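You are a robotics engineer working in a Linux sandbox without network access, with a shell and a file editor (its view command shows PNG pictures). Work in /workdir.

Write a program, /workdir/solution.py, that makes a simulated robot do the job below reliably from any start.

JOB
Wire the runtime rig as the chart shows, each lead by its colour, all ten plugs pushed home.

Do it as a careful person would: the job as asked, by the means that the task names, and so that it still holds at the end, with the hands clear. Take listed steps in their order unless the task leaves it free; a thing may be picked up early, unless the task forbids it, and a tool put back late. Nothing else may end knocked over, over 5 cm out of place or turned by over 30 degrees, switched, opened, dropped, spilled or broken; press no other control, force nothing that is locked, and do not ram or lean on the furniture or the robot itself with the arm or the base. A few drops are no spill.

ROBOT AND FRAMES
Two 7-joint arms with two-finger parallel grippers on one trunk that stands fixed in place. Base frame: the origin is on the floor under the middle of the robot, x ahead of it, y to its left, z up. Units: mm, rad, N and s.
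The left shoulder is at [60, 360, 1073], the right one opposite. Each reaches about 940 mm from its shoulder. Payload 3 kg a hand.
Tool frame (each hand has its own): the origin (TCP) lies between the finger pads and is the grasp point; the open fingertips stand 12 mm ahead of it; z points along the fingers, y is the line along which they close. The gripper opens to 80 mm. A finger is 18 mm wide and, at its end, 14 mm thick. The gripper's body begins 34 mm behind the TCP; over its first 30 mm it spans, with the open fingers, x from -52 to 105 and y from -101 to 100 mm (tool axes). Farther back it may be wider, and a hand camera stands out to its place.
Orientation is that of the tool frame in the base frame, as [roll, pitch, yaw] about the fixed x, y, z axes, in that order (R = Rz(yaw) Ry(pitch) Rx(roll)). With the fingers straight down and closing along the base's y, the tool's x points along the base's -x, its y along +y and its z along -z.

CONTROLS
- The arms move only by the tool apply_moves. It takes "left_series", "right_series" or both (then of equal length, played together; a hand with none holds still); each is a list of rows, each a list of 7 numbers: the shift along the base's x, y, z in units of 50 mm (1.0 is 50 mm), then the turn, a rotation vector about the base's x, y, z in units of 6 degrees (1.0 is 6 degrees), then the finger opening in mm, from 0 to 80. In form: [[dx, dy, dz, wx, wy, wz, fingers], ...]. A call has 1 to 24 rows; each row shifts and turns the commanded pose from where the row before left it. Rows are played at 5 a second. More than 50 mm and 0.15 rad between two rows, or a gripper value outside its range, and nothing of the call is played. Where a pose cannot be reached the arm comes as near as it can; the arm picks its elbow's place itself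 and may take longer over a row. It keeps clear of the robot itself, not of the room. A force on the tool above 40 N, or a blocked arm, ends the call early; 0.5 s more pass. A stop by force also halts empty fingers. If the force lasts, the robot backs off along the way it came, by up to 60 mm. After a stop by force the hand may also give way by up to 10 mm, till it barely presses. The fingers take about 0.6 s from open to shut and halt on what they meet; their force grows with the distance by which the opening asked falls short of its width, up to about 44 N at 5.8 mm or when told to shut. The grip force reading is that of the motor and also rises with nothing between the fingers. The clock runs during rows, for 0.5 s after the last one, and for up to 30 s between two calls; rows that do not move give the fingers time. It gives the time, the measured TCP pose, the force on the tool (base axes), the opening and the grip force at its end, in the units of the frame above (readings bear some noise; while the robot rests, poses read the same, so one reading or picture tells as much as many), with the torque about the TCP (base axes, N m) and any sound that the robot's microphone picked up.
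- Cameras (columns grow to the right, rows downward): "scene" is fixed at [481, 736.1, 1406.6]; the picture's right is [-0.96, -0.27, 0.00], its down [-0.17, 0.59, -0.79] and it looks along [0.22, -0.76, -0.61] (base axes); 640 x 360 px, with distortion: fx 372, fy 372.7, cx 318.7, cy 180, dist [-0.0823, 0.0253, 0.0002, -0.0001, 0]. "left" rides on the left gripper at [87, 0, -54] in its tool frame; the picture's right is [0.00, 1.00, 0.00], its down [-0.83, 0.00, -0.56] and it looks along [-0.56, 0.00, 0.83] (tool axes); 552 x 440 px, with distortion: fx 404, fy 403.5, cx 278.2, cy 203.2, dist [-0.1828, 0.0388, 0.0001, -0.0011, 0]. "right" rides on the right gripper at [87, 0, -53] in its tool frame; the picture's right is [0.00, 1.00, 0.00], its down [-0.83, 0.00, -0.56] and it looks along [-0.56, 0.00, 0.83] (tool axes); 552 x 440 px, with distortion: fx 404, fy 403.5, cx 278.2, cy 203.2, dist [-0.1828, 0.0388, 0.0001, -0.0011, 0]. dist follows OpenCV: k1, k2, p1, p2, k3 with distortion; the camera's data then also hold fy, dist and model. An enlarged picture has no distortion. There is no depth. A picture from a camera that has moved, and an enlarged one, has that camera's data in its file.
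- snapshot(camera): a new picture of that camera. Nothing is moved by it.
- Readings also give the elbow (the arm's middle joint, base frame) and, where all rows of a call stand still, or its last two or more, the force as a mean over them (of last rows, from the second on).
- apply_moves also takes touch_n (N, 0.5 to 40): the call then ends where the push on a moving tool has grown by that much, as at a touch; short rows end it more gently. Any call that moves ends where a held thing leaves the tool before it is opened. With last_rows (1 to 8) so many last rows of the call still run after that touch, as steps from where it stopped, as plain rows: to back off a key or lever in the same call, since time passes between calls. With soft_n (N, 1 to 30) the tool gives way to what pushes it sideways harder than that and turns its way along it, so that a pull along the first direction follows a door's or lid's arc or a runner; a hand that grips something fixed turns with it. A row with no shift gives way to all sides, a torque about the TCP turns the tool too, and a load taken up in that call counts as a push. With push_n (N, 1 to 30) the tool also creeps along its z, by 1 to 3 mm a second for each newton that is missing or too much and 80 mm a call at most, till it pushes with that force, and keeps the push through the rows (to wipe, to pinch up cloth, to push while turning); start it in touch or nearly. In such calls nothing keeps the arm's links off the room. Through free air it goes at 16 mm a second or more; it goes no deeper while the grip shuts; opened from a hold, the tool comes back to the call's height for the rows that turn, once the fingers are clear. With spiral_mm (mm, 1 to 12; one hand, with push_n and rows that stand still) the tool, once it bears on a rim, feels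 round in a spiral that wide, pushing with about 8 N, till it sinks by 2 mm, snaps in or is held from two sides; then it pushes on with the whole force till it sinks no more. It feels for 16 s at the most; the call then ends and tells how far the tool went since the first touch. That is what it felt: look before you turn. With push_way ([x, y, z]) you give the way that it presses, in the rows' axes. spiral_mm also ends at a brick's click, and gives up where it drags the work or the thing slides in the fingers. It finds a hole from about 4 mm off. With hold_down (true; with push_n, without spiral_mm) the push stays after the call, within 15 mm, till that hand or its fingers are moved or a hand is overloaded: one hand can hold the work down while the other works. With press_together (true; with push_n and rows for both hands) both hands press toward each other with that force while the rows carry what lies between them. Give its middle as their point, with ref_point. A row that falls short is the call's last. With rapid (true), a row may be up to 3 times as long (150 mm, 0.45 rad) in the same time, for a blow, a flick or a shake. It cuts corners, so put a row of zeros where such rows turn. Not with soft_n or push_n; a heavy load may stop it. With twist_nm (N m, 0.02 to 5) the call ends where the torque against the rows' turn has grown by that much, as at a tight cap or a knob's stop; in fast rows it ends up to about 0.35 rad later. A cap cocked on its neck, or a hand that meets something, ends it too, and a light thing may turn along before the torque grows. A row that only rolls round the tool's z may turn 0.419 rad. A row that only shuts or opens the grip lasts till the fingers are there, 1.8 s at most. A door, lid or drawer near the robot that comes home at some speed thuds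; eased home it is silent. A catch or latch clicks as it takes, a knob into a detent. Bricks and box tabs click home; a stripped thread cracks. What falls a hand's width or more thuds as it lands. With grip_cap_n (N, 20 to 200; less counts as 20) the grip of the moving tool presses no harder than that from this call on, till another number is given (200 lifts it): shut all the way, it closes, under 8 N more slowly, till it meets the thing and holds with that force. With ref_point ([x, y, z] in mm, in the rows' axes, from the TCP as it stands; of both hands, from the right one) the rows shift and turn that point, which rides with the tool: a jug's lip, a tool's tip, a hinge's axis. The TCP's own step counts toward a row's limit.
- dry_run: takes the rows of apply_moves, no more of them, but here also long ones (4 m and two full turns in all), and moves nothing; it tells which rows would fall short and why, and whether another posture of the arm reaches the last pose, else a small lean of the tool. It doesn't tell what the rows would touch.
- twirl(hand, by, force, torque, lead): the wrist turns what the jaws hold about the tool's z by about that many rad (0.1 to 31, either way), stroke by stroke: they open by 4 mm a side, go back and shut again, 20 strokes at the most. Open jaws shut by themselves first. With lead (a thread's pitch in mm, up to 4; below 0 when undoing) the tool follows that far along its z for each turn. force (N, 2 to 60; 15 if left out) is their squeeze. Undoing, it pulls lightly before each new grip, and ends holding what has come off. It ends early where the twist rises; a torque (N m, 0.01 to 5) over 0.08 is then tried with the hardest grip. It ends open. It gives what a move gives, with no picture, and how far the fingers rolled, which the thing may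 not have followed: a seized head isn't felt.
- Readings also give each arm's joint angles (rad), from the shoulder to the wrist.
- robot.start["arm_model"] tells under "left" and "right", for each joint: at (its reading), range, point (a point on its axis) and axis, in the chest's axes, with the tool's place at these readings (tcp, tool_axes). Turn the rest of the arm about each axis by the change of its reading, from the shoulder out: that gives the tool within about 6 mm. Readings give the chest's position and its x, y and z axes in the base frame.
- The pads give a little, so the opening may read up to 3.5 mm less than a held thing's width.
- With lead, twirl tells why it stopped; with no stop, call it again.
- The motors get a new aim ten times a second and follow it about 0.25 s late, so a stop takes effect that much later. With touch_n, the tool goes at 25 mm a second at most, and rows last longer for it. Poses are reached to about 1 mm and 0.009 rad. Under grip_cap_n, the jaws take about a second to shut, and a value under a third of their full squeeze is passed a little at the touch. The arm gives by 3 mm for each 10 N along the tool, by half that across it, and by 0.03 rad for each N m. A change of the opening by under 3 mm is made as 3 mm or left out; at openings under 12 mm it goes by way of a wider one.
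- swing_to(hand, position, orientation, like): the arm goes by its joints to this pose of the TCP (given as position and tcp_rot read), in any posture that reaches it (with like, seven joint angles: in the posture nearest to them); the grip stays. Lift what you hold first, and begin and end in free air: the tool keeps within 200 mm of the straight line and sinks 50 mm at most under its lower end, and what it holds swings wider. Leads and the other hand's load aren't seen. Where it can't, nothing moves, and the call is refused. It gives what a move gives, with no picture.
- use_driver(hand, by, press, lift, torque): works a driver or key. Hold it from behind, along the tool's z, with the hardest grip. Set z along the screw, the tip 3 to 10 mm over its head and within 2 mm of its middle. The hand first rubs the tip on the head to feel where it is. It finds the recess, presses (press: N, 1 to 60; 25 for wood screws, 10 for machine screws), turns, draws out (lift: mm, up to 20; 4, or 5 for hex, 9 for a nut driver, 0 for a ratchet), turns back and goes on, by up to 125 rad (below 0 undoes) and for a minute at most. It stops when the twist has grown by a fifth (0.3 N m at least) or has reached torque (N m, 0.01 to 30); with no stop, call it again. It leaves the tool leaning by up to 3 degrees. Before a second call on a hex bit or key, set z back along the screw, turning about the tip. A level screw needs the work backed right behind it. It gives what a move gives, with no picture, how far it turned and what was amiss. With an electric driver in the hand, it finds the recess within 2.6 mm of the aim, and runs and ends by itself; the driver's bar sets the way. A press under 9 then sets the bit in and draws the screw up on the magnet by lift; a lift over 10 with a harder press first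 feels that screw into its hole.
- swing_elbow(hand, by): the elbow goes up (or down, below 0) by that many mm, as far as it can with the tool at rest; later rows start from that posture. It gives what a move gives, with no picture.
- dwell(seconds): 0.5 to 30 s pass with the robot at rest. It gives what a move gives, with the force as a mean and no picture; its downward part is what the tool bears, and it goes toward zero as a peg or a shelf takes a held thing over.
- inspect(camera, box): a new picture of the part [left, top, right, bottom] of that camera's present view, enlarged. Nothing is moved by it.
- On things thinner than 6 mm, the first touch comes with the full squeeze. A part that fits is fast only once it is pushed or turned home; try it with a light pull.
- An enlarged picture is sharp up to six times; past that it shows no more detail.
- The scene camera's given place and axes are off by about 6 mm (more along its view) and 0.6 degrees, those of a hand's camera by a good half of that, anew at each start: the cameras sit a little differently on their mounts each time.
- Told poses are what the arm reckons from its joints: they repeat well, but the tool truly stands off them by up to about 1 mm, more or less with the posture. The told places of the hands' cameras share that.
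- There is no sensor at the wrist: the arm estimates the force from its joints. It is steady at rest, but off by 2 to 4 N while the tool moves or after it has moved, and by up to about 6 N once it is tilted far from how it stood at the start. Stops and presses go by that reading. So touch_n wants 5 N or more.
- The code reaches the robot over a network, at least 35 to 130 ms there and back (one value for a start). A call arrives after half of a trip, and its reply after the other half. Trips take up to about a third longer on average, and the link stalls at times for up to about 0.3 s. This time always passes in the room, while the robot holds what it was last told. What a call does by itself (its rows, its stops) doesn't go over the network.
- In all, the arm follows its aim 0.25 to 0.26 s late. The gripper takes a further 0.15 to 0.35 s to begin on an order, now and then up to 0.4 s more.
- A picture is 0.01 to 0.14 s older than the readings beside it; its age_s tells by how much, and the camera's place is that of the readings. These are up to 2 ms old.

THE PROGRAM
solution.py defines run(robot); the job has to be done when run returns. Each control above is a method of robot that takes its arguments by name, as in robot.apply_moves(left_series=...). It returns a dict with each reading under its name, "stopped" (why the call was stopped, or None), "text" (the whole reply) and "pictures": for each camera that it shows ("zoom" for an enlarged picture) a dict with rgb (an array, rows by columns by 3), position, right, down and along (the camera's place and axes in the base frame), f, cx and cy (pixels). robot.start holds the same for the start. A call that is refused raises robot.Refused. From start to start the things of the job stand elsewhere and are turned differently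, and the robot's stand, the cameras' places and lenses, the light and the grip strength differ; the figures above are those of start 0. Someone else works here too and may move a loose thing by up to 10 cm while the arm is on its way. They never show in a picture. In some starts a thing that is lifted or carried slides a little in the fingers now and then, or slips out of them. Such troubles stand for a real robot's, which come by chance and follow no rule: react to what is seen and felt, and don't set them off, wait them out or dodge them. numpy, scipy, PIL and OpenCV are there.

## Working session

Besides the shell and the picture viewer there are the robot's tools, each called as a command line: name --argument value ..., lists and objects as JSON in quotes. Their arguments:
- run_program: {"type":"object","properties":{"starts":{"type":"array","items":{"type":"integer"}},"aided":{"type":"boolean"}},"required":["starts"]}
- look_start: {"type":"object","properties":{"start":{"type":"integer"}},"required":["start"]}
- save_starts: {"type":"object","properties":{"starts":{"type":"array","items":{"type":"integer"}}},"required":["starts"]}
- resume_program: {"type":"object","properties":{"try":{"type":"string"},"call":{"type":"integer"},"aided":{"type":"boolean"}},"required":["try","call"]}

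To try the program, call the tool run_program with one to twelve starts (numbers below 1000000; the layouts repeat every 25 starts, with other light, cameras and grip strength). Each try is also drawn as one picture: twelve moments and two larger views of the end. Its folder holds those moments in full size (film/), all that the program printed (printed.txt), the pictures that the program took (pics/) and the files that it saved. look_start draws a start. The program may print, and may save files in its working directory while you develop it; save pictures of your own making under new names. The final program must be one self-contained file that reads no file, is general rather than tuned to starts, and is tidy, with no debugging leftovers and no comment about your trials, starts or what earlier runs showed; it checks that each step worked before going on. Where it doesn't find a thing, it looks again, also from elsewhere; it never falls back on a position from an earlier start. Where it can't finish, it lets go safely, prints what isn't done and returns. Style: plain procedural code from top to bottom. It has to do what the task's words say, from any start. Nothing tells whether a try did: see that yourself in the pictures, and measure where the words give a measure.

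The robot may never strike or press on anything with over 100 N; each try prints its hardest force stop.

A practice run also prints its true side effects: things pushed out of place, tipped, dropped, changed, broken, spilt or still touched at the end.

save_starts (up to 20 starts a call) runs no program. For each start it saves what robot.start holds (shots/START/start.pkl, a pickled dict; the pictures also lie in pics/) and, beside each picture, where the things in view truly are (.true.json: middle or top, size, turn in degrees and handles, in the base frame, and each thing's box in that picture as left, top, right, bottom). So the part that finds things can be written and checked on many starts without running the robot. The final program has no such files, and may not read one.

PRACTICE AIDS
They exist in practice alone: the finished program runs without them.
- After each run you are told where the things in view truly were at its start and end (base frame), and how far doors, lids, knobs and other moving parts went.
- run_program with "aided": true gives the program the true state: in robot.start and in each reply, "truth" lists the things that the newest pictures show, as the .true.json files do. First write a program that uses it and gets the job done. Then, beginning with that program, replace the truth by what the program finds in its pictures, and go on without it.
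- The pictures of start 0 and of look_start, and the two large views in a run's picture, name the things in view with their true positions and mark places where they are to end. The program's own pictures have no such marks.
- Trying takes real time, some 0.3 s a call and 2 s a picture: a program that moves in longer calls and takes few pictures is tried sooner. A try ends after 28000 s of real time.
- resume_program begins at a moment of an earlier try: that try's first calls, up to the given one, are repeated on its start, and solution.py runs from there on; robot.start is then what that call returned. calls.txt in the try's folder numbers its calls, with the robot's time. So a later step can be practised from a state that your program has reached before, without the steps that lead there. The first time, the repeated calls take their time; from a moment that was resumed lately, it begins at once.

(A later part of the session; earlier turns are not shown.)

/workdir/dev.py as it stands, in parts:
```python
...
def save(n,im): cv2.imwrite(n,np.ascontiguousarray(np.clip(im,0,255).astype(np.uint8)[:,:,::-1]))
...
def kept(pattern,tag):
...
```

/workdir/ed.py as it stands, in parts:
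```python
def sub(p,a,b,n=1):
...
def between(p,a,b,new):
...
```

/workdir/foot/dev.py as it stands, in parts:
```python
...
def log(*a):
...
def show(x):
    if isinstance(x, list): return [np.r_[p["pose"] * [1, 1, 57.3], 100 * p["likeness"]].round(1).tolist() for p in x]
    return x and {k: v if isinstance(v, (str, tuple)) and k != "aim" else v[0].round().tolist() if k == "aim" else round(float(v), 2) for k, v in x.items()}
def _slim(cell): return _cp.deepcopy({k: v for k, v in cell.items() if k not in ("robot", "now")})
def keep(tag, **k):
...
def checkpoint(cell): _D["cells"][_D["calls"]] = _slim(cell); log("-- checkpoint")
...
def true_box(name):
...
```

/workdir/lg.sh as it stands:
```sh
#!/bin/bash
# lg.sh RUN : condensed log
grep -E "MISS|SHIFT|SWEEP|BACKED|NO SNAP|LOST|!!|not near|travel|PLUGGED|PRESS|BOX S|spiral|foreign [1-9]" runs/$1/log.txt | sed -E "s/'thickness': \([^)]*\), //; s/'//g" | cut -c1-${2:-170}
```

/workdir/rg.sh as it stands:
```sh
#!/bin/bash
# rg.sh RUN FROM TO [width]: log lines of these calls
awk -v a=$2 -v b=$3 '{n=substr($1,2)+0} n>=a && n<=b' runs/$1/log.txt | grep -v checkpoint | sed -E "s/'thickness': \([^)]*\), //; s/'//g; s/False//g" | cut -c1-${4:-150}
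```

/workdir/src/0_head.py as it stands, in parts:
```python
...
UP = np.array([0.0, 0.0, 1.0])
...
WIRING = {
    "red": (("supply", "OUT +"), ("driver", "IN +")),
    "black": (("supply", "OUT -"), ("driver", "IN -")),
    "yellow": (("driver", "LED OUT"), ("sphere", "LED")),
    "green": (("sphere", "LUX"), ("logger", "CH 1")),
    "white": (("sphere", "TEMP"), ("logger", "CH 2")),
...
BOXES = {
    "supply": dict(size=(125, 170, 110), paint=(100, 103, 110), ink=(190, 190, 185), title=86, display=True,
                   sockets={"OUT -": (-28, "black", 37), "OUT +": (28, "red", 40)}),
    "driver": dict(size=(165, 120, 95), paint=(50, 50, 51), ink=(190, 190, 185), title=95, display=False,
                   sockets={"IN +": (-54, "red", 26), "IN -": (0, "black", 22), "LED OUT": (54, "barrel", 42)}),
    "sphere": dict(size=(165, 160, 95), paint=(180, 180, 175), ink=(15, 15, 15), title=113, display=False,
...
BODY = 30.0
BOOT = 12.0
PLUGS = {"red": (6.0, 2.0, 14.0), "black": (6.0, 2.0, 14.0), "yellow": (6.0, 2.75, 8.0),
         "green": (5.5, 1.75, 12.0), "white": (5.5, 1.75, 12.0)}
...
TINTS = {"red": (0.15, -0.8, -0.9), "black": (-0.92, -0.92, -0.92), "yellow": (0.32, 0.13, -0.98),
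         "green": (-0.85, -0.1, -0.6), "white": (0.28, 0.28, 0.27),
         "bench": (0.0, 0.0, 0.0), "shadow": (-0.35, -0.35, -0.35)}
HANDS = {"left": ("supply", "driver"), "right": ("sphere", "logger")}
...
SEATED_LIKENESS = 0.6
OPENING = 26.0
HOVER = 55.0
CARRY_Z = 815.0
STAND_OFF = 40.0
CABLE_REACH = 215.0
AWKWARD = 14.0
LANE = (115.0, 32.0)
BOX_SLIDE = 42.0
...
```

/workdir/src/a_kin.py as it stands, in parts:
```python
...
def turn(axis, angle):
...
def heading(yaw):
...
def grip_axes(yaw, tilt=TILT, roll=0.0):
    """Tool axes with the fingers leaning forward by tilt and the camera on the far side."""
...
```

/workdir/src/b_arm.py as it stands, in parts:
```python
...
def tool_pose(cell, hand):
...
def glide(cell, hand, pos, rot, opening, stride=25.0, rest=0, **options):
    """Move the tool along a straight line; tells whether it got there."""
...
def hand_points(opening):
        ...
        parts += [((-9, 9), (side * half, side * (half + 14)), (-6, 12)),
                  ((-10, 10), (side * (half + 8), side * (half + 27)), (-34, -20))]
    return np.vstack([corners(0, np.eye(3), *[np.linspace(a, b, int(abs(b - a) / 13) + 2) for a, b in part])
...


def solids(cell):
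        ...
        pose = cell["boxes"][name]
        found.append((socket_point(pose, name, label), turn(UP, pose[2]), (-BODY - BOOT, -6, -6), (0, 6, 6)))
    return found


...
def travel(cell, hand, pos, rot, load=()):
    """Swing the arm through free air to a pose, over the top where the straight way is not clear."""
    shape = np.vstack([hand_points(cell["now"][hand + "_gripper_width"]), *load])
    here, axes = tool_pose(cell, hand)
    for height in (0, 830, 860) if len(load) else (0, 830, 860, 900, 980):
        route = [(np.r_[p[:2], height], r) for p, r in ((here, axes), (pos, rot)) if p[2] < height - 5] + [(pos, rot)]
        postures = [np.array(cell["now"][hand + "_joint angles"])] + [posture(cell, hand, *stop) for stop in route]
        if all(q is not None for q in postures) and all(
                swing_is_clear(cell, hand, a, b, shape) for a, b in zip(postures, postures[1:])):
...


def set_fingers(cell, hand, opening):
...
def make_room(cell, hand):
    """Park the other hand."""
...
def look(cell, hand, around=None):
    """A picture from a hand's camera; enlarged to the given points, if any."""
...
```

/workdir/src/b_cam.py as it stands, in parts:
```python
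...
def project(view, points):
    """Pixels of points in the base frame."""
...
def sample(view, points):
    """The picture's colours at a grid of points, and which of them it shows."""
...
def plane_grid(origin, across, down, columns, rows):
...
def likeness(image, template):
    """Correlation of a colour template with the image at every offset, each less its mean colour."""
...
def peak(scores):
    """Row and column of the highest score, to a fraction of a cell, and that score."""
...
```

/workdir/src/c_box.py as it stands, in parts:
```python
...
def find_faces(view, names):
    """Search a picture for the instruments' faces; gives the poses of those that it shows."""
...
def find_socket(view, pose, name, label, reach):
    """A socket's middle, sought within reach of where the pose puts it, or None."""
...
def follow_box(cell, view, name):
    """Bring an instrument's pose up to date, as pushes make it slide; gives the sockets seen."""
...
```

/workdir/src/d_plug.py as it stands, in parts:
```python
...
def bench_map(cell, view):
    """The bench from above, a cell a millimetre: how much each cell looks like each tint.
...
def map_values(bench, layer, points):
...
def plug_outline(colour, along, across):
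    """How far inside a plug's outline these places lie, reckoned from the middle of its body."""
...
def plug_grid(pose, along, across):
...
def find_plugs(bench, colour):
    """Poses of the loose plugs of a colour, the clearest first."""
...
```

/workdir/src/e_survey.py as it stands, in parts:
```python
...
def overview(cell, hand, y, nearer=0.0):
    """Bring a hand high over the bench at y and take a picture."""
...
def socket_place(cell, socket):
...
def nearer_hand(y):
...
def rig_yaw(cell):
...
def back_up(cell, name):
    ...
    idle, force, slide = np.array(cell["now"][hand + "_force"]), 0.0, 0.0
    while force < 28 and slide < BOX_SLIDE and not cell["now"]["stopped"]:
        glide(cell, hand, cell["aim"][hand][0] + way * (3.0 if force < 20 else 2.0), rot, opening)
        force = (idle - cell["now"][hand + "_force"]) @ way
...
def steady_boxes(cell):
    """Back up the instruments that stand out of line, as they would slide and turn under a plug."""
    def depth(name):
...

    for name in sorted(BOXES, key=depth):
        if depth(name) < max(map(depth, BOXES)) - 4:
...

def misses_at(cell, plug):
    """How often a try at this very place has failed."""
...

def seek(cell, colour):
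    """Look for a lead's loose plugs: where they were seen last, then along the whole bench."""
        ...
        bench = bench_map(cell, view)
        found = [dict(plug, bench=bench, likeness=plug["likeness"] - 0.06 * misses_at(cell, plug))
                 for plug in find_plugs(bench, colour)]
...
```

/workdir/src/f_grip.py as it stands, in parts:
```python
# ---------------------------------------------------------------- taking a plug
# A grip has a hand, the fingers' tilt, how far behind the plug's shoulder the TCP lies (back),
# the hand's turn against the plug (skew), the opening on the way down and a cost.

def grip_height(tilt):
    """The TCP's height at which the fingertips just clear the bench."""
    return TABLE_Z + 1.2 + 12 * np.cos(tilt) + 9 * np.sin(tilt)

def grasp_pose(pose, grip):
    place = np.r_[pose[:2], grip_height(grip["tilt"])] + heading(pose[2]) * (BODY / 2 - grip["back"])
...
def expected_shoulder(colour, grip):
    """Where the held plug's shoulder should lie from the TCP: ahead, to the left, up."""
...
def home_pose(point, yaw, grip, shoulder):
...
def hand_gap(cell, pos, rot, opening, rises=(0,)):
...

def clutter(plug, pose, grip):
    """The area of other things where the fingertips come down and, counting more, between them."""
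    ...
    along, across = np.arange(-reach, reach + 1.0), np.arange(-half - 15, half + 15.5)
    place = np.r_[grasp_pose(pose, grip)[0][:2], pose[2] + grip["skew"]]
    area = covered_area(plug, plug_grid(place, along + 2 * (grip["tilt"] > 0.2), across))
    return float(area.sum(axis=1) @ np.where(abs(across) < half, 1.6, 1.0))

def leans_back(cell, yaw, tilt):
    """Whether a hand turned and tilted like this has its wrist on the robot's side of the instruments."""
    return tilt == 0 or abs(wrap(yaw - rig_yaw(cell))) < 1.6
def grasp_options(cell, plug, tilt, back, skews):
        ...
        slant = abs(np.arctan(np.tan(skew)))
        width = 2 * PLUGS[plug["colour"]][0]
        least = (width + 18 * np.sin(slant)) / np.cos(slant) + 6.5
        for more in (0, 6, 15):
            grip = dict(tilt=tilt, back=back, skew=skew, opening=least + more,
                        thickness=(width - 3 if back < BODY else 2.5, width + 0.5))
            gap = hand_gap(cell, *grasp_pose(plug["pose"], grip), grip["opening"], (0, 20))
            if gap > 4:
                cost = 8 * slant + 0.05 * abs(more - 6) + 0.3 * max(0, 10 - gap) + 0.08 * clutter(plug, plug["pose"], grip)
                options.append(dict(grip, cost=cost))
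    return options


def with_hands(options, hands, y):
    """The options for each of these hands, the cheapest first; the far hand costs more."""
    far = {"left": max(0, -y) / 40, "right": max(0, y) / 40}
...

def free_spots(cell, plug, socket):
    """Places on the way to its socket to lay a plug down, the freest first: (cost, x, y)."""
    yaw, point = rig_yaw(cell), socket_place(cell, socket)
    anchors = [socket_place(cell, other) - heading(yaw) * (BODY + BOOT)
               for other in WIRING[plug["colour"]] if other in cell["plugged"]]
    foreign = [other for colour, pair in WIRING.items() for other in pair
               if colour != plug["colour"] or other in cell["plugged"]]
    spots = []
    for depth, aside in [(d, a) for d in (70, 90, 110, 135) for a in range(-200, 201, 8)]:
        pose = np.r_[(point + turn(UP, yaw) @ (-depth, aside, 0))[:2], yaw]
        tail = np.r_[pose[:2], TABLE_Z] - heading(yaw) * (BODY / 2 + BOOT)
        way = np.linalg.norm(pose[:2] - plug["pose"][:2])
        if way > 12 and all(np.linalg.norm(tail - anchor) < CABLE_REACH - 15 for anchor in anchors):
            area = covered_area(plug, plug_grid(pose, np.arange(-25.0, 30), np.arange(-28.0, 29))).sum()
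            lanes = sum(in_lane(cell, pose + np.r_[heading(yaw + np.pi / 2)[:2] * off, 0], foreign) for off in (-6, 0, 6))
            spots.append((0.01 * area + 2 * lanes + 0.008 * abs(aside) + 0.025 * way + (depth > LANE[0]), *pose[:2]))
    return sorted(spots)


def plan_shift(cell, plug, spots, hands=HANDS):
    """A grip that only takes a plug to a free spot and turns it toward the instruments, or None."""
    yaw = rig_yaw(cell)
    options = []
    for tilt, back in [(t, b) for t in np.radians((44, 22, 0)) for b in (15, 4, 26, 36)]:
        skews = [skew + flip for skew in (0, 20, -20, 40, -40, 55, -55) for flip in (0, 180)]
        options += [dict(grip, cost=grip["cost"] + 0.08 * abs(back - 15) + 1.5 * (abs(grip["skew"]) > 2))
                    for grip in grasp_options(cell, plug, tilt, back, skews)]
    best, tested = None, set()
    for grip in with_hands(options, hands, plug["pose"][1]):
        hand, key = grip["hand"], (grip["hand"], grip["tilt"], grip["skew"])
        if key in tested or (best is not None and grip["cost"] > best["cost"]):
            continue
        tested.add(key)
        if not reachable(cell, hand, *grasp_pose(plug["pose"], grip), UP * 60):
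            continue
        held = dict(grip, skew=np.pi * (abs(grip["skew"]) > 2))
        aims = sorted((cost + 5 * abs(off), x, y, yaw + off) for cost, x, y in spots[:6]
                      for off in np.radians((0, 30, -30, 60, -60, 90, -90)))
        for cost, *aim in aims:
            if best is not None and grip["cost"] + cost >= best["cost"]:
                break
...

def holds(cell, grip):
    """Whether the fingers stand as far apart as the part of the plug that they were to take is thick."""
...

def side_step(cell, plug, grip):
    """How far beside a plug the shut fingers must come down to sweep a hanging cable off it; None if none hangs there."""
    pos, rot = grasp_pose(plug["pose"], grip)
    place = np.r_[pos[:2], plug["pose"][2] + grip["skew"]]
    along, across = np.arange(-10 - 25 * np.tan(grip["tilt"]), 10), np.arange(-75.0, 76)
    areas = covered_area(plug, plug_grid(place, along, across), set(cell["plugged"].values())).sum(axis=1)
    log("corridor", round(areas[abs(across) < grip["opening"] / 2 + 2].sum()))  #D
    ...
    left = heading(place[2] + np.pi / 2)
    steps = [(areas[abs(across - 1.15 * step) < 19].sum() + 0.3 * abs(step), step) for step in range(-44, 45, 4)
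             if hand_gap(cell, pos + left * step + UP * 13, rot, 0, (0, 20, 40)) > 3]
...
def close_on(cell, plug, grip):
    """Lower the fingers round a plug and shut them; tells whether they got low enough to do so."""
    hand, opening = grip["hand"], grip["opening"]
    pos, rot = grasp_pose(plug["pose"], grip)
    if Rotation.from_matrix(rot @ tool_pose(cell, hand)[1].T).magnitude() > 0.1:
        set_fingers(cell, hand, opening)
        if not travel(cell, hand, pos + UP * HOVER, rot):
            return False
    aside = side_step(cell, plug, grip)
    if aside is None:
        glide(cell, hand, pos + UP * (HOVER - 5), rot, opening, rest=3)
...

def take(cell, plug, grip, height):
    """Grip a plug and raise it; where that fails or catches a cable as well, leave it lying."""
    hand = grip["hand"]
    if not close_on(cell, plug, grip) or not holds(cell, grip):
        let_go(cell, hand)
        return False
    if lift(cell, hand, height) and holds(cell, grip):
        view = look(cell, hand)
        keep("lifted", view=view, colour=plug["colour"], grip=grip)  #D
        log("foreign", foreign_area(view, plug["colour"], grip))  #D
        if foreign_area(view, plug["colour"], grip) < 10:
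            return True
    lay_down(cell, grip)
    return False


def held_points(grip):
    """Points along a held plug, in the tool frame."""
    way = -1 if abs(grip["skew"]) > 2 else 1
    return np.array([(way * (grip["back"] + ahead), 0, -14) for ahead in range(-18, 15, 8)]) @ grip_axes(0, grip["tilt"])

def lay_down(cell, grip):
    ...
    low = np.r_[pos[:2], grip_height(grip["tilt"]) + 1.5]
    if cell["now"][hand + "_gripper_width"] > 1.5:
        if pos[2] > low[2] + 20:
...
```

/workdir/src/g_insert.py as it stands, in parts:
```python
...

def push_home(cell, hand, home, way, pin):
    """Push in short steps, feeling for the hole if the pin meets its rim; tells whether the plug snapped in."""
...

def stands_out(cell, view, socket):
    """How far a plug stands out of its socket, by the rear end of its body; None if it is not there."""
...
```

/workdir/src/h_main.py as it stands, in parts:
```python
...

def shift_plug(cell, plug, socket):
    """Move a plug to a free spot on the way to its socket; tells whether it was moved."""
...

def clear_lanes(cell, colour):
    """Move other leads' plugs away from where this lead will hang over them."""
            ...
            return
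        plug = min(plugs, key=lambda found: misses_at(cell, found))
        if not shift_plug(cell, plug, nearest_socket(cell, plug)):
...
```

View /workdir/tmp/a.png

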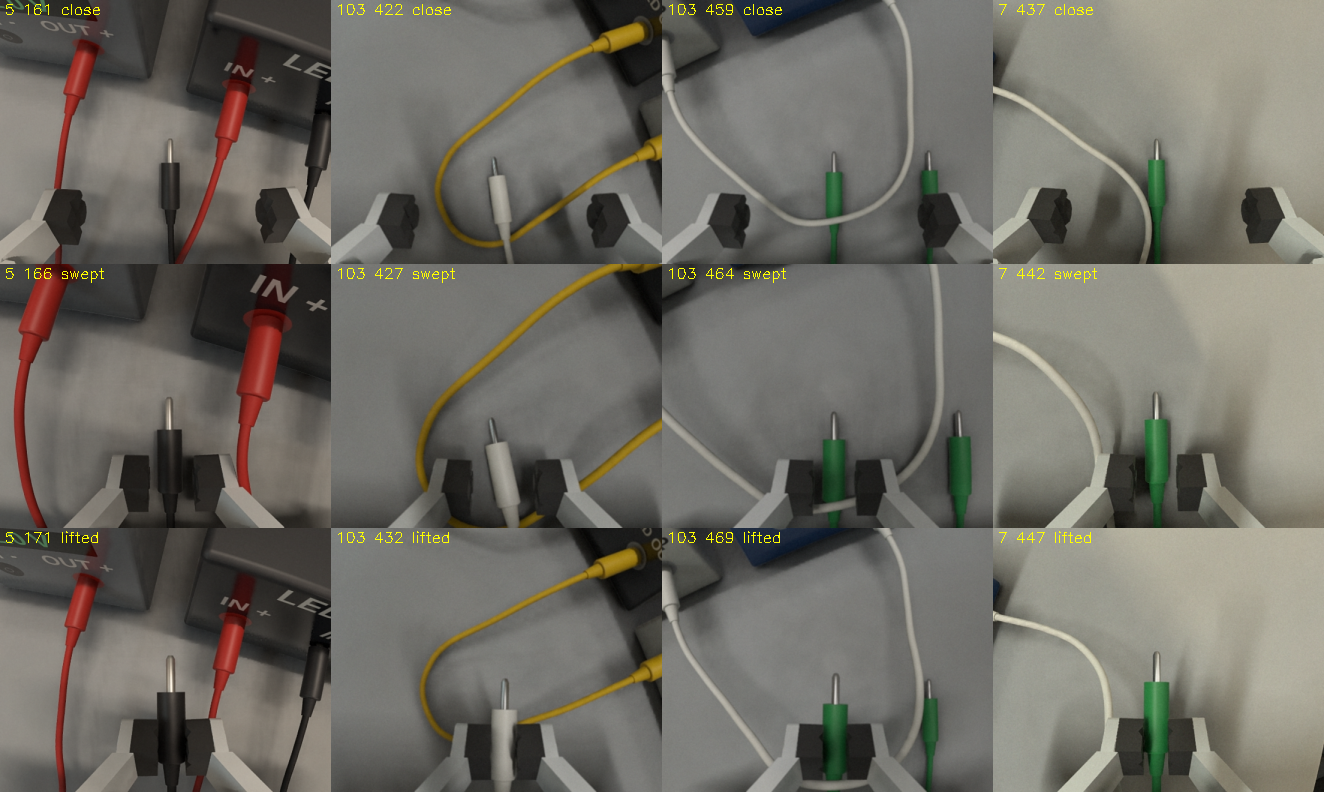

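```bash
cd /workdir
python3 - <<'EOF'
from ed import *
# ---- head / model
sub('src/0_head.py','CABLE_REACH = 215.0\nAWKWARD = 14.0\n','CABLE_REACH = 250.0\nSHIFT_COST = 10.0\n')
sub('src/b_arm.py','(-BODY - BOOT, -6, -6)','(-BODY - BOOT - 10, -6, -6)')
sub('src/b_arm.py','''                  ((-10, 10), (side * (half + 8)''','''                  ((-9, 9), (side * (half + 3), side * (half + 20)), (-13, -13)),
                  ((-10, 10), (side * (half + 8)''')
sub('src/e_survey.py','(3.0 if force < 20 else 2.0)','1.6')
sub('src/e_survey.py','while force < 28 and','while force < 25 and')
sub('src/e_survey.py','''    """Back up the instruments that stand out of line, as they would slide and turn under a plug."""''','''    """Back up the light instruments that stand out of line, as they would slide and turn under a plug."""''')
sub('src/e_survey.py','for name in sorted(BOXES, key=depth):','for name in sorted(("driver", "sphere", "logger"), key=depth):')
between('src/e_survey.py','def misses_at','def seek','''def misses_at(cell, place, reach):
    """How often a grasp within reach of this place has failed."""
    return sum(np.linalg.norm(miss - place[:2]) < reach for miss in cell["misses"])


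''')
sub('src/e_survey.py','''likeness=plug["likeness"] - 0.06 * misses_at(cell, plug))''','''likeness=plug["likeness"] - 0.04 * misses_at(cell, plug["pose"], 16))''')
# ---- cable course
open('src/d_plug.py','a').write('''def cable_course(plug):
    """Poses along the cable behind a plug, 5 mm apart, each turned toward the plug."""
    layer = cv2.GaussianBlur(plug["bench"]["leads"][plug["colour"]], (0, 0), 1.0)
    yaw = plug["pose"][2]
    place = plug["pose"][:2] - heading(yaw)[:2] * (BODY / 2 + BOOT)
    bends, course = np.radians(np.arange(-36, 37, 3)), []
    while len(course) < 22:
        ways = np.stack([np.cos(yaw + bends), np.sin(yaw + bends)], axis=1)
        support = map_values(plug["bench"], layer, place - ways[:, None] * np.arange(2.0, 13)[:, None]).mean(axis=1)
        best = np.argmax(support - 0.1 * abs(bends))
        if support[best] < 0.25:
            break
        place, yaw = place - 5 * ways[best], yaw + bends[best]
        course.append(np.r_[place, yaw])
    return course


''')
# ---- grips
between('src/f_grip.py','# A grip has','def grip_height','''# A grip has a hand, the fingers' tilt, how far behind the plug's shoulder the TCP lies (back),
# the hand's turn against the plug (skew), the opening on the way down and a cost.
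# A grip on the cable reckons with the pose that the plug would have if the cable ran straight.

''')
sub('src/f_grip.py','''def grasp_pose(pose, grip):''','''def on_cable(grip):
    return grip["back"] > BODY + BOOT


def grasp_pose(pose, grip):''')
sub('src/f_grip.py','''def clutter(plug, pose, grip):''','''def clutter(plug, grip):''')
sub('src/f_grip.py','''    place = np.r_[grasp_pose(pose, grip)[0][:2], pose[2] + grip["skew"]]
    area''','''    place = np.r_[grasp_pose(plug["pose"], grip)[0][:2], plug["pose"][2] + grip["skew"]]
    area''')
between('src/f_grip.py','def leans_back','    """Whether a hand turned','''def overhang(cell, plug, grip, across):
    """The area of plugged leads under the fingers' whole length, for each of these places across them."""
    place = np.r_[grasp_pose(plug["pose"], grip)[0][:2], plug["pose"][2] + grip["skew"]]
    along = np.arange(-10 - 25 * np.tan(grip["tilt"]), 10)
    return covered_area(plug, plug_grid(place, along, across), set(cell["plugged"].values())).sum(axis=1)


def overhung(cell, plug, grip):
    """Whether a plugged lead may hang where the open fingers would catch it."""
    return overhang(cell, plug, grip, np.arange(-grip["opening"] / 2 - 2, grip["opening"] / 2 + 2)).sum() > 20


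def leans_back(cell, yaw, tilt):
''')
between('src/f_grip.py','        width = 2 * PLUGS','def with_hands','''        width = 2 * PLUGS[plug["colour"]][0]
        least = (width + 18 * np.sin(slant)) / np.cos(slant) + 6.5
        for more in (0, 6, 15):
            grip = dict(tilt=tilt, back=back, skew=skew, opening=least + more,
                        thickness=(width - 3 if back < BODY else 0.5, width + 0.5))
            pos, rot = grasp_pose(plug["pose"], grip)
            gap = hand_gap(cell, pos, rot, grip["opening"], (0, 20))
            if gap > 4 and not (on_cable(grip) and overhung(cell, plug, grip)):
                cost = 8 * slant + 0.05 * abs(more - 6) + 0.4 * max(0, 12 - gap) + 0.08 * clutter(plug, grip)
                options.append(dict(grip, cost=cost + 5 * misses_at(cell, pos, 9)))
    return options


''')
between('src/f_grip.py','def free_spots','def holds','''def free_spots(cell, plug, socket):
    """Places on the way to its socket to lay a plug down, the freest first: (cost, x, y)."""
    yaw, point = rig_yaw(cell), socket_place(cell, socket)
    foreign = [other for colour, pair in WIRING.items() for other in pair
               if colour != plug["colour"] or other in cell["plugged"]]
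    spots = []
    for depth, aside in [(d, a) for d in (70, 90, 110, 135) for a in range(-200, 201, 8)]:
        pose = np.r_[(point + turn(UP, yaw) @ (-depth, aside, 0))[:2], yaw]
        way = np.linalg.norm(pose[:2] - plug["pose"][:2])
        if way > 12 and cell["boxes"]["logger"][1] - 110 < pose[1] < cell["boxes"]["supply"][1] + 95:
            grid = plug_grid(pose, np.arange(-25.0, 30), np.arange(-28.0, 29))
            area = covered_area(plug, grid).sum() + 0.2 * map_values(plug["bench"], plug["bench"]["doubt"], grid).sum()
            lanes = sum(in_lane(cell, pose + np.r_[heading(yaw + np.pi / 2)[:2] * off, 0], foreign) for off in (-6, 0, 6))
            spots.append((0.01 * area + 2 * lanes + 0.008 * abs(aside) + 0.025 * way + (depth > LANE[0]), *pose[:2]))
    return sorted(spots)


def cable_allows(cell, plug, grip, pos):
    """Whether the lead reaches a hand at pos from its plugged end, and a pull on its cable gets the plug moving."""
    behind = grip["back"] - BODY - BOOT
    anchors = [socket_place(cell, socket) - heading(rig_yaw(cell)) * (BODY + BOOT)
               for socket in WIRING[plug["colour"]] if socket in cell["plugged"]]
    return all(np.linalg.norm(pos - anchor) + behind < CABLE_REACH for anchor in anchors) \\
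        and (not on_cable(grip) or np.linalg.norm(pos[:2] - plug["pose"][:2]) > grip["back"] + 15)


def shift_options(cell, plug, by_cable):
    """The ways to take a plug just to move it, by its body or by its cable."""
    holds_at = [(plug["pose"], back, 0.08 * abs(back - 15)) for back in (15, 4, 26, 36)]
    for count, pose in list(enumerate(cable_course(plug), start=1))[3::3] if by_cable else ():
        back = BODY + BOOT + 5 * count
        holds_at.append((pose + heading(pose[2]) * (back - BODY / 2), back, 2 + 0.03 * back))
    skews = [skew + flip for skew in (0, 20, -20, 40, -40) for flip in (0, 180)]
    return [dict(grip, pose=pose, cost=grip["cost"] + cost + 1.5 * (abs(grip["skew"]) > 2) + 3 * tilt * on_cable(grip))
            for pose, back, cost in holds_at for tilt in np.radians((44, 22, 0))
            for grip in grasp_options(cell, dict(plug, pose=pose), tilt, back, skews)]


def plan_shift(cell, plug, spots, hands=HANDS, by_cable=True):
    """A grip that only takes a plug to a free spot and turns it toward the instruments, or None."""
    best, tested = None, set()
    for grip in with_hands(shift_options(cell, plug, by_cable), hands, plug["pose"][1]):
        hand, key = grip["hand"], (grip["hand"], grip["tilt"], grip["skew"], max(grip["back"], BODY + BOOT))
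        if key in tested or not spots or (best is not None and grip["cost"] + spots[0][0] > best["cost"]):
            continue
        tested.add(key)
        if not reachable(cell, hand, *grasp_pose(grip["pose"], grip), UP * 60):
            continue
        held = dict(grip, skew=np.pi * (abs(grip["skew"]) > 2))
        aims = sorted((cost + 5 * abs(off), x, y, rig_yaw(cell) + off) for cost, x, y in spots
                      for off in np.radians((0, 30, -30, 60, -60, 90, -90)))
        aims = [aim for aim in aims[:400] if leans_back(cell, aim[3] + held["skew"], grip["tilt"])
                and cable_allows(cell, plug, grip, grasp_pose(np.array(aim[1:]), held)[0])]
        for cost, *aim in aims[:20]:
            if best is not None and grip["cost"] + cost >= best["cost"]:
                break
            pos, rot = grasp_pose(np.array(aim), held)
            if hand_gap(cell, pos, rot, OPENING, (0, 20)) > 6 and reachable(cell, hand, pos, rot, UP * 60):
                best = dict(grip, cost=grip["cost"] + cost, aim=(pos, rot))
    return best


''')
between('src/f_grip.py','def side_step','    steps = [','''def side_step(cell, plug, grip):
    """The shift from a plug at which shut fingers come down clear of cables, or None."""
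    pos, rot = grasp_pose(plug["pose"], grip)
    left, across = heading(plug["pose"][2] + grip["skew"] + np.pi / 2), np.arange(-75.0, 76)
    areas = overhang(cell, plug, grip, across)
''')
sub('src/f_grip.py','''    aside = side_step(cell, plug, grip)
''','''    aside = side_step(cell, plug, grip) if overhung(cell, plug, grip) else None
''')
sub('src/f_grip.py','''    """Lower the fingers round a plug and shut them; tells whether they got low enough to do so."""''','''    """Lower the fingers round a plug, sweeping off any cable above it, and shut them; tells whether they got down."""''')
sub('src/f_grip.py','''    if Rotation.from_matrix(rot @ tool_pose(cell, hand)[1].T).magnitude() > 0.1:
        set_fingers(cell, hand, opening)
        if not travel(cell, hand, pos + UP * HOVER, rot):
''','''    here, axes = tool_pose(cell, hand)
    if np.linalg.norm(pos + UP * HOVER - here) > 25 or Rotation.from_matrix(rot @ axes.T).magnitude() > 0.1:
        set_fingers(cell, hand, opening)
        if not make_room(cell, hand) or not travel(cell, hand, pos + UP * HOVER, rot):
''')
between('src/f_grip.py','def take(','def held_points','''def take(cell, plug, grip, height):
    """Grip a plug and raise it; where that fails or catches a cable as well, leave it lying."""
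    hand = grip["hand"]
    if not close_on(cell, plug, grip) or not holds(cell, grip):
        let_go(cell, hand)
        return False
    if lift(cell, hand, height) and holds(cell, grip):
        keep("lifted", view=look(cell, hand), colour=plug["colour"], grip=grip)  #D
        area = 0 if on_cable(grip) else foreign_area(look(cell, hand), plug["colour"], grip)
        log("foreign", area)  #D
        if area < 10:
            return True
    lay_down(cell, grip)
    return False


''')
sub('src/f_grip.py','''(way * (grip["back"] + ahead), 0, -14)''','''(way * (min(grip["back"], BODY) + ahead), 0, -14)''')
sub('src/f_grip.py','''_gripper_width"] > 1.5:''','''_gripper_width"] > 0.5:''')
# ---- insertion
between('src/g_insert.py','def push_home',None,'''def push_home(cell, hand, mouth, way, deepest, search):
    """Push in short steps until the plug snaps in; gives that, and how far past the socket's mouth the hand got."""
    idle, aside, force = np.array(cell["now"][hand + "_force"]), np.zeros(3), 0.0
    for _ in range(45):
        pos, rot = cell["aim"][hand]
        glide(cell, hand, pos + way * (2.0 if force < 22 else 1.4) + 0.15 * (aside - aside.clip(-4, 4)), rot, 0)
        depth = (tool_pose(cell, hand)[0] - mouth) @ way
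        load = cell["now"][hand + "_force"] - idle
        force = -load @ way
        aside = load + force * way
        log(f"   push {depth:.1f} F {force:.1f}", load, tool_pose(cell, hand)[0] - mouth, "snap" in cell["now"]["text"], bool(cell["now"]["stopped"]))  #D
        on_rim = search and force > (7 if depth < -1.2 else 12) and depth < 0.8
        if on_rim:
            cell["now"] = cell["robot"].apply_moves(**{hand + "_series": [[0] * 7] * 2}, push_n=10, spiral_mm=6,
                                                    push_way=list(way))
            cell["aim"][hand] = tool_pose(cell, hand)
            search, aside, depth = False, np.zeros(3), (tool_pose(cell, hand)[0] - mouth) @ way
            log("   spiral", tool_pose(cell, hand)[0] - mouth, str(cell["now"]["stopped"])[30:110])  #D
        stuck = depth < 1.5 if on_rim else cell["now"]["stopped"] or force > 34
        if "snap" in cell["now"]["text"] or stuck or depth > deepest:
            break
    return "snap" in cell["now"]["text"], depth


def rear_end(cell, view, socket):
    """The middle of the rear end of a plug's body at its socket, or None if the picture shows no plug there."""
    colour, yaw, step = cell["plugged"][socket], cell["boxes"][socket[0]][2], 0.25
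    point, frame = socket_place(cell, socket), turn(UP, yaw)
    along, across = np.arange(-60, -2, step), np.arange(-15, 15, step)
    patch = sample(view, plane_grid(point, frame[:, 0], frame[:, 1], along, across))[0]
    inside = plug_outline(colour, *np.meshgrid(np.arange(-26, -5, step), np.arange(-9, 9, step)))
    template = np.exp(np.clip(inside + 0.5, 0, 1)[..., None] * TINTS[colour]).astype(np.float32)
    row, column, score = peak(likeness(patch, template))
    aside, rough = row * step - 6, along[int(column)] + 11
    flanks = abs(abs(across - aside) - PLUGS[colour][0] + 1.1) < 0.6
    ahead = edge(patch[flanks].mean(axis=0), along, rough - 4, rough + 9)
    log("seated", socket, round(score, 2), round(-BODY - ahead, 1), round(aside, 1))  #D
    return point + frame @ (ahead, aside, 0) if score > SEATED_LIKENESS else None


def press_home(cell, socket, hand):
    """Take a plug that sticks in its socket by the boot, and push its body home from behind."""
    yaw, point = cell["boxes"][socket[0]][2], socket_place(cell, socket)
    way, rot = heading(yaw), grip_axes(yaw)
    log("PRESS", socket)  #D
    set_fingers(cell, hand, 50)
    if not make_room(cell, hand) or not travel(cell, hand, point - way * 50 + UP * 50, rot):
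        return
    view = look(cell, hand)
    keep("press", view=view, cell=cell, socket=socket)  #D
    rear = rear_end(cell, view, socket)
    if rear is None:
        return
    pos = rear - way * 18 + UP * 2.4
    glide(cell, hand, pos + UP * 40, rot, 20, rest=3)
    if glide(cell, hand, pos, rot, 20, stride=5, touch_n=12):
        set_fingers(cell, hand, 0)
        log("boot", cell["now"][hand + "_gripper_width"], cell["now"][hand + "_force"])  #D
        if not push_home(cell, hand, pos, way, 30, search=False)[0]:
            glide(cell, hand, tool_pose(cell, hand)[0], rot, 0)
    let_go(cell, hand)


def insert(cell, colour, socket, grip):
    """Carry the held plug to its socket and push it in; gives "home", "stuck" (part way in) or None."""
    hand, pin = grip["hand"], PLUGS[colour][2]
    name, label = socket
    shoulder = expected_shoulder(colour, grip)
    for attempt in range(3):
        yaw = cell["boxes"][name][2]
        home, rot = home_pose(socket_place(cell, socket), yaw, grip, shoulder)
        before = home - heading(yaw) * (pin + STAND_OFF)
        if attempt == 0 and not travel(cell, hand, np.r_[before[:2], CARRY_Z], rot, held_points(grip)):
            return None
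        if not glide(cell, hand, before, rot, 0, stride=15) or not holds(cell, grip):
            log("LOST", cell["now"][hand + "_gripper_width"], cell["now"]["stopped"])  #D
            return None
        view = look(cell, hand)
        keep("socket", view=view, socket=socket, cell=cell)  #D
        shoulder = measure_shoulder(cell, view, colour, grip)[attempt % 2]
        point = follow_box(cell, view, name).get(label)
        log("socket", socket, point, cell["boxes"][name] * [1, 1, 57.3], true_box(name), "force", cell["now"][hand + "_force"])  #D
        if point is None or shoulder[0] < 17.5:
            return None
        way = heading(cell["boxes"][name][2])
        home, rot = home_pose(point, cell["boxes"][name][2], grip, shoulder)
        mouth = home - way * pin
        glide(cell, hand, mouth - way * 5, rot, 0, stride=12)
        glide(cell, hand, 2 * (mouth - way * 5) - tool_pose(cell, hand)[0], rot, 0)
        snapped, depth = push_home(cell, hand, mouth, way, pin + min(shoulder[0] - 17, 6), search=True)
        if snapped or depth > 3:
            return "home" if snapped else "stuck"
        log("NO ENTRY")  #D
        glide(cell, hand, tool_pose(cell, hand)[0] - way * (depth + 10), rot, 0, stride=8)
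    return None


def review(cell, name):
    """Look at an instrument's plugs and see to those that are not home; tells whether all of them were."""
    y, way = cell["boxes"][name][1], heading(cell["boxes"][name][2])
    view = overview(cell, nearer_hand(y), y, nearer=100)
    if view is None:
        return False
    keep("final", view=view, cell=cell, name=name)  #D
    rears = {socket: rear_end(cell, view, socket) for socket in cell["plugged"] if socket[0] == name}
    missing = [socket for socket, rear in rears.items() if rear is None]
    loose = [socket for socket, rear in rears.items()
             if rear is not None and (socket_place(cell, socket) - rear) @ way > BODY + 2.8]
    view = overview(cell, nearer_hand(y), y) if missing else None
    if view is not None:
        log("MISSING", missing)  #D
        if len(missing) == len(rears):
            cell["boxes"].update(find_faces(view, [name]))
        for socket in missing:
            if find_socket(view, cell["boxes"][name], *socket, 9) is not None:
                del cell["plugged"][socket]
    for socket in loose:
        press_home(cell, socket, nearer_hand(socket_place(cell, socket)[1]))
    return not missing and not loose


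''')
# ---- main
between('src/h_main.py','def shift_plug','def clear_lanes','''def note_miss(cell, plug, grip):
    log("MISS")  #D
    cell["misses"].append(grasp_pose(grip.get("pose", plug["pose"]), grip)[0][:2])


def shift_plug(cell, plug, spots, grip):
    """Move a plug to one of these free spots; tells whether it was moved."""
    log("SHIFT", plug["colour"], show([plug]), show(grip))  #D
    if not on_cable(grip):
        plug = look_closely(cell, plug, grip)
        grip = plug and plan_shift(cell, plug, spots, [grip["hand"]], by_cable=False)
        log("replan", show(grip))  #D
    if not grip:
        return False
    hand, (pos, rot) = grip["hand"], grip["aim"]
    if not take(cell, dict(plug, pose=grip["pose"]), grip, pos[2] + 45):
        return False
    moved = travel(cell, hand, pos + UP * 45, rot, held_points(grip))
    lay_down(cell, grip)
    return moved


def plug_in(cell, plug, socket, grip):
    """Take a plug and push it home; tells whether it got into the socket."""
    hand, colour = grip["hand"], plug["colour"]
    plug = look_closely(cell, plug, grip)
    grip = plug and plan_grip(cell, plug, socket, [hand])
    log("replan", show(grip))  #D
    if not grip or not take(cell, plug, grip, CARRY_Z):
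        return False
    outcome = insert(cell, colour, socket, grip)
    if outcome is None:
        lay_down(cell, grip)
        return False
    let_go(cell, hand)
    cell["plugged"][socket] = colour
    if outcome == "stuck":
        press_home(cell, socket, hand)
    log("PLUGGED", colour, socket, cell["now"]["time"])  #D
    return True


''')
between('src/h_main.py','        plug = min(plugs, key=lambda found: misses_at','def run','''        plug = min(plugs, key=lambda found: misses_at(cell, found["pose"], 16))
        spots = free_spots(cell, plug, nearest_socket(cell, plug))
        grip = plan_shift(cell, plug, spots)
        if grip is None:
            return
        if not shift_plug(cell, plug, spots, grip):
            note_miss(cell, plug, grip)


def work_on(cell, colour):
    """Do the next thing that a lead needs: plug one end in, or first lay it out for that."""
    checkpoint(cell)  #D
    plugs = seek(cell, colour)
    if not plugs:
        return
    choices = []
    for rank, (plug, socket) in enumerate(pairings(cell, colour, plugs)):
        grip = plan_grip(cell, plug, socket)
        log("plan", colour, socket, show([plug]), show(grip))  #D
        choices.append((grip["cost"] + 3 * rank if grip else np.inf, rank, plug, socket, grip))
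    cost, _, plug, socket, grip = min(choices)
    cell["last_seen"][colour] = np.mean([other["pose"][1] for other in plugs if other is not plug] or [plug["pose"][1]])
    spots = free_spots(cell, plug, socket) if cost > SHIFT_COST else None
    shift = spots and plan_shift(cell, plug, spots)
    if shift and shift["cost"] + SHIFT_COST < cost:
        if not shift_plug(cell, plug, spots, shift):
            note_miss(cell, plug, shift)
    elif grip and not plug_in(cell, plug, socket, grip):
        note_miss(cell, plug, grip)


''')
sub('foot/dev.py','v[0].round().tolist() if k == "aim" else round(float(v), 2) for k, v in x.items()}','v[0].round().tolist() if k == "aim" else round(float(v), 2) for k, v in x.items() if k not in ("pose", "thickness")}')
EOF
cat > t12.py <<'EOF'
from dev import *
import sys,dev
ims=[]
for k in kept(sys.argv[1],'seek'):
    if k['call'] not in map(int,sys.argv[2:]): continue
    c=dict(k['cell'],misses=[]); b=bench_map(c,k['view']); p=dict(find_plugs(b,k['colour'])[0],bench=b); s=nearest_socket(c,p)
    t=time.time(); g=plan_grip(c,p,s); sp=free_spots(c,p,s); sh=plan_shift(c,p,sp)
    print(k['call'],g and round(g['cost'],1),{a:(v[0] if a=='aim' else v) for a,v in sh.items() if a not in('thickness','pose')} if sh else None,round(time.time()-t,1))
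    im=k['view']['rgb'].copy()
    for q in cable_course(p): cv2.circle(im,tuple(project(k['view'],np.r_[q[:2],746]).astype(int).tolist()),1,(255,0,255),-1)
    if sh:
        a,e=[tuple(project(k['view'],np.r_[x[:2],746]).astype(int).tolist()) for x in (grasp_pose(sh['pose'],sh)[0],sh['aim'][0])]
        cv2.arrowedLine(im,a,e,(0,255,255),1)
    ims.append(im)
save('tmp/a.png',np.hstack(ims))
EOF
python3 t12.py 014_start7 281 480; sed -i 's/stands_out/rear_end/g; s/{a\[3\]}/{a[3]} {a[4]}/' t9.py; python3 t9.py '01[34]_start[01]*' | cut -c1-120
```

```text
281 None {'tilt': np.float64(0.0), 'back': 137.0, 'skew': np.float64(0.0), 'opening': np.float64(24.5), 'cost': np.float64(10.957148842653233), 'hand': 'left', 'aim': array([614.61,  -2.56, 753.2 ])} 4.2
start0 sphere ['LED 0.78 -5.3 2.4', 'TEMP 0.93 -4.4 2.1', 'LUX 0.87 -3.5 2.2'] [array([-3.18, -1.27,  0.26])]
start0 logger ['CH 2 0.93 -1.7 1.2', 'CH 1 0.82 0.3 0.3'] [array([-0.87, -0.63,  0.08])]
start0 supply ['OUT - 0.95 0.5 0.5', 'EMPTY', 'OUT + 0.21 -16.2 -2.3'] [array([ 1.35, -0.18,  0.06])]
start0 driver ['IN + 0.89 -0.5 -0.1', 'IN - 0.94 0.2 0.5', 'LED OUT 0.84 -1.5 0.0'] [array([0.19, 0.24, 0.06])]
start12 sphere ['LED 0.75 -0.1 0.4', 'TEMP 0.91 0.6 -0.3', 'LUX 0.87 1.3 -0.4'] [array([ 0.88, -1.19,  0.01])]
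start12 logger ['CH 2 0.9 -0.1 1.0', 'CH 1 0.78 1.4 0.6'] [array([ 0.9 , -1.17, -0.15])]
start12 supply ['OUT - 0.9 0.2 0.7', 'EMPTY', 'OUT + 0.34 12.0 3.5'] [array([ 0.27, -0.38,  0.66])]
start12 driver ['IN + 0.84 1.5 0.6', 'IN - 0.9 0.8 1.1', 'LED OUT 0.75 0.3 -0.3'] [array([ 0.07, -0.52,  0.21])]
start100 logger ['CH 2 0.93 -1.1 0.6', 'CH 1 0.82 -0.7 0.8'] [array([-0.61,  0.02, -0.3 ])]
start100 sphere ['LED 0.77 -1.5 1.0', 'TEMP 0.91 -1.7 0.7', 'LUX 0.87 -0.4 0.9'] [array([-0.57,  0.08, -0.13])]
start100 driver ['IN + 0.86 0.3 -0.2', 'IN - 0.9 0.4 0.4', 'LED OUT 0.78 -0.3 0.2'] [array([ 0.59,  0.53, -0.05])]
start100 supply ['OUT + 0.85 1.1 0.4', 'OUT - 0.92 0.2 0.0'] [array([ 0.68,  0.48, -0.13])]
start103 logger ['CH 2 0.92 0.5 4.9', 'CH 1 0.81 -1.2 2.5'] [array([-2.28, -2.25,  1.77])]
start103 sphere ['LED 0.74 -0.7 -0.3', 'TEMP 0.91 -0.7 -0.1', 'LUX 0.88 1.6 -0.3'] [array([-1.13,  0.59,  0.05])]
start103 driver ['IN + 0.87 3.9 -3.2', 'IN - 0.92 1.4 -2.7', 'LED OUT 0.77 1.0 -4.5'] [array([-0.71,  2.72, -1.66])]
start103 supply ['OUT + 0.81 0.6 0.7', 'OUT - 0.91 0.5 0.3'] [array([-1.38, -0.96,  0.27])]
start103 logger ['CH 2 0.92 0.4 4.4', 'CH 1 0.82 -1.4 2.0'] [array([-2.28, -2.25,  1.77])]
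start103 sphere ['LED 0.75 -0.8 -0.4', 'TEMP 0.91 -0.6 -0.1', 'LUX 0.88 1.5 -0.4'] [array([-1.13,  0.59,  0.05])]
start103 driver ['IN - 0.92 -1.5 1.7', 'LED OUT 0.78 0.3 0.5', 'IN + 0.85 -2.7 0.9'] [array([-3.62, -0.42,  1.32])]
start103 supply ['OUT + 0.81 0.7 0.5', 'OUT - 0.92 0.6 0.0'] [array([-1.38, -0.96,  0.27])]Traceback (most recent call last):
  File "/workdir/t12.py", line 6, in <module>
    c=dict(k['cell'],misses=[]); b=bench_map(c,k['view']); p=dict(find_plugs(b,k['colour'])[0],bench=b); s=nearest_socket(c,p)
                                                                  ~~~~~~~~~~~~~~~~~~~~~~~~~^^^
IndexError: list index out of range
```

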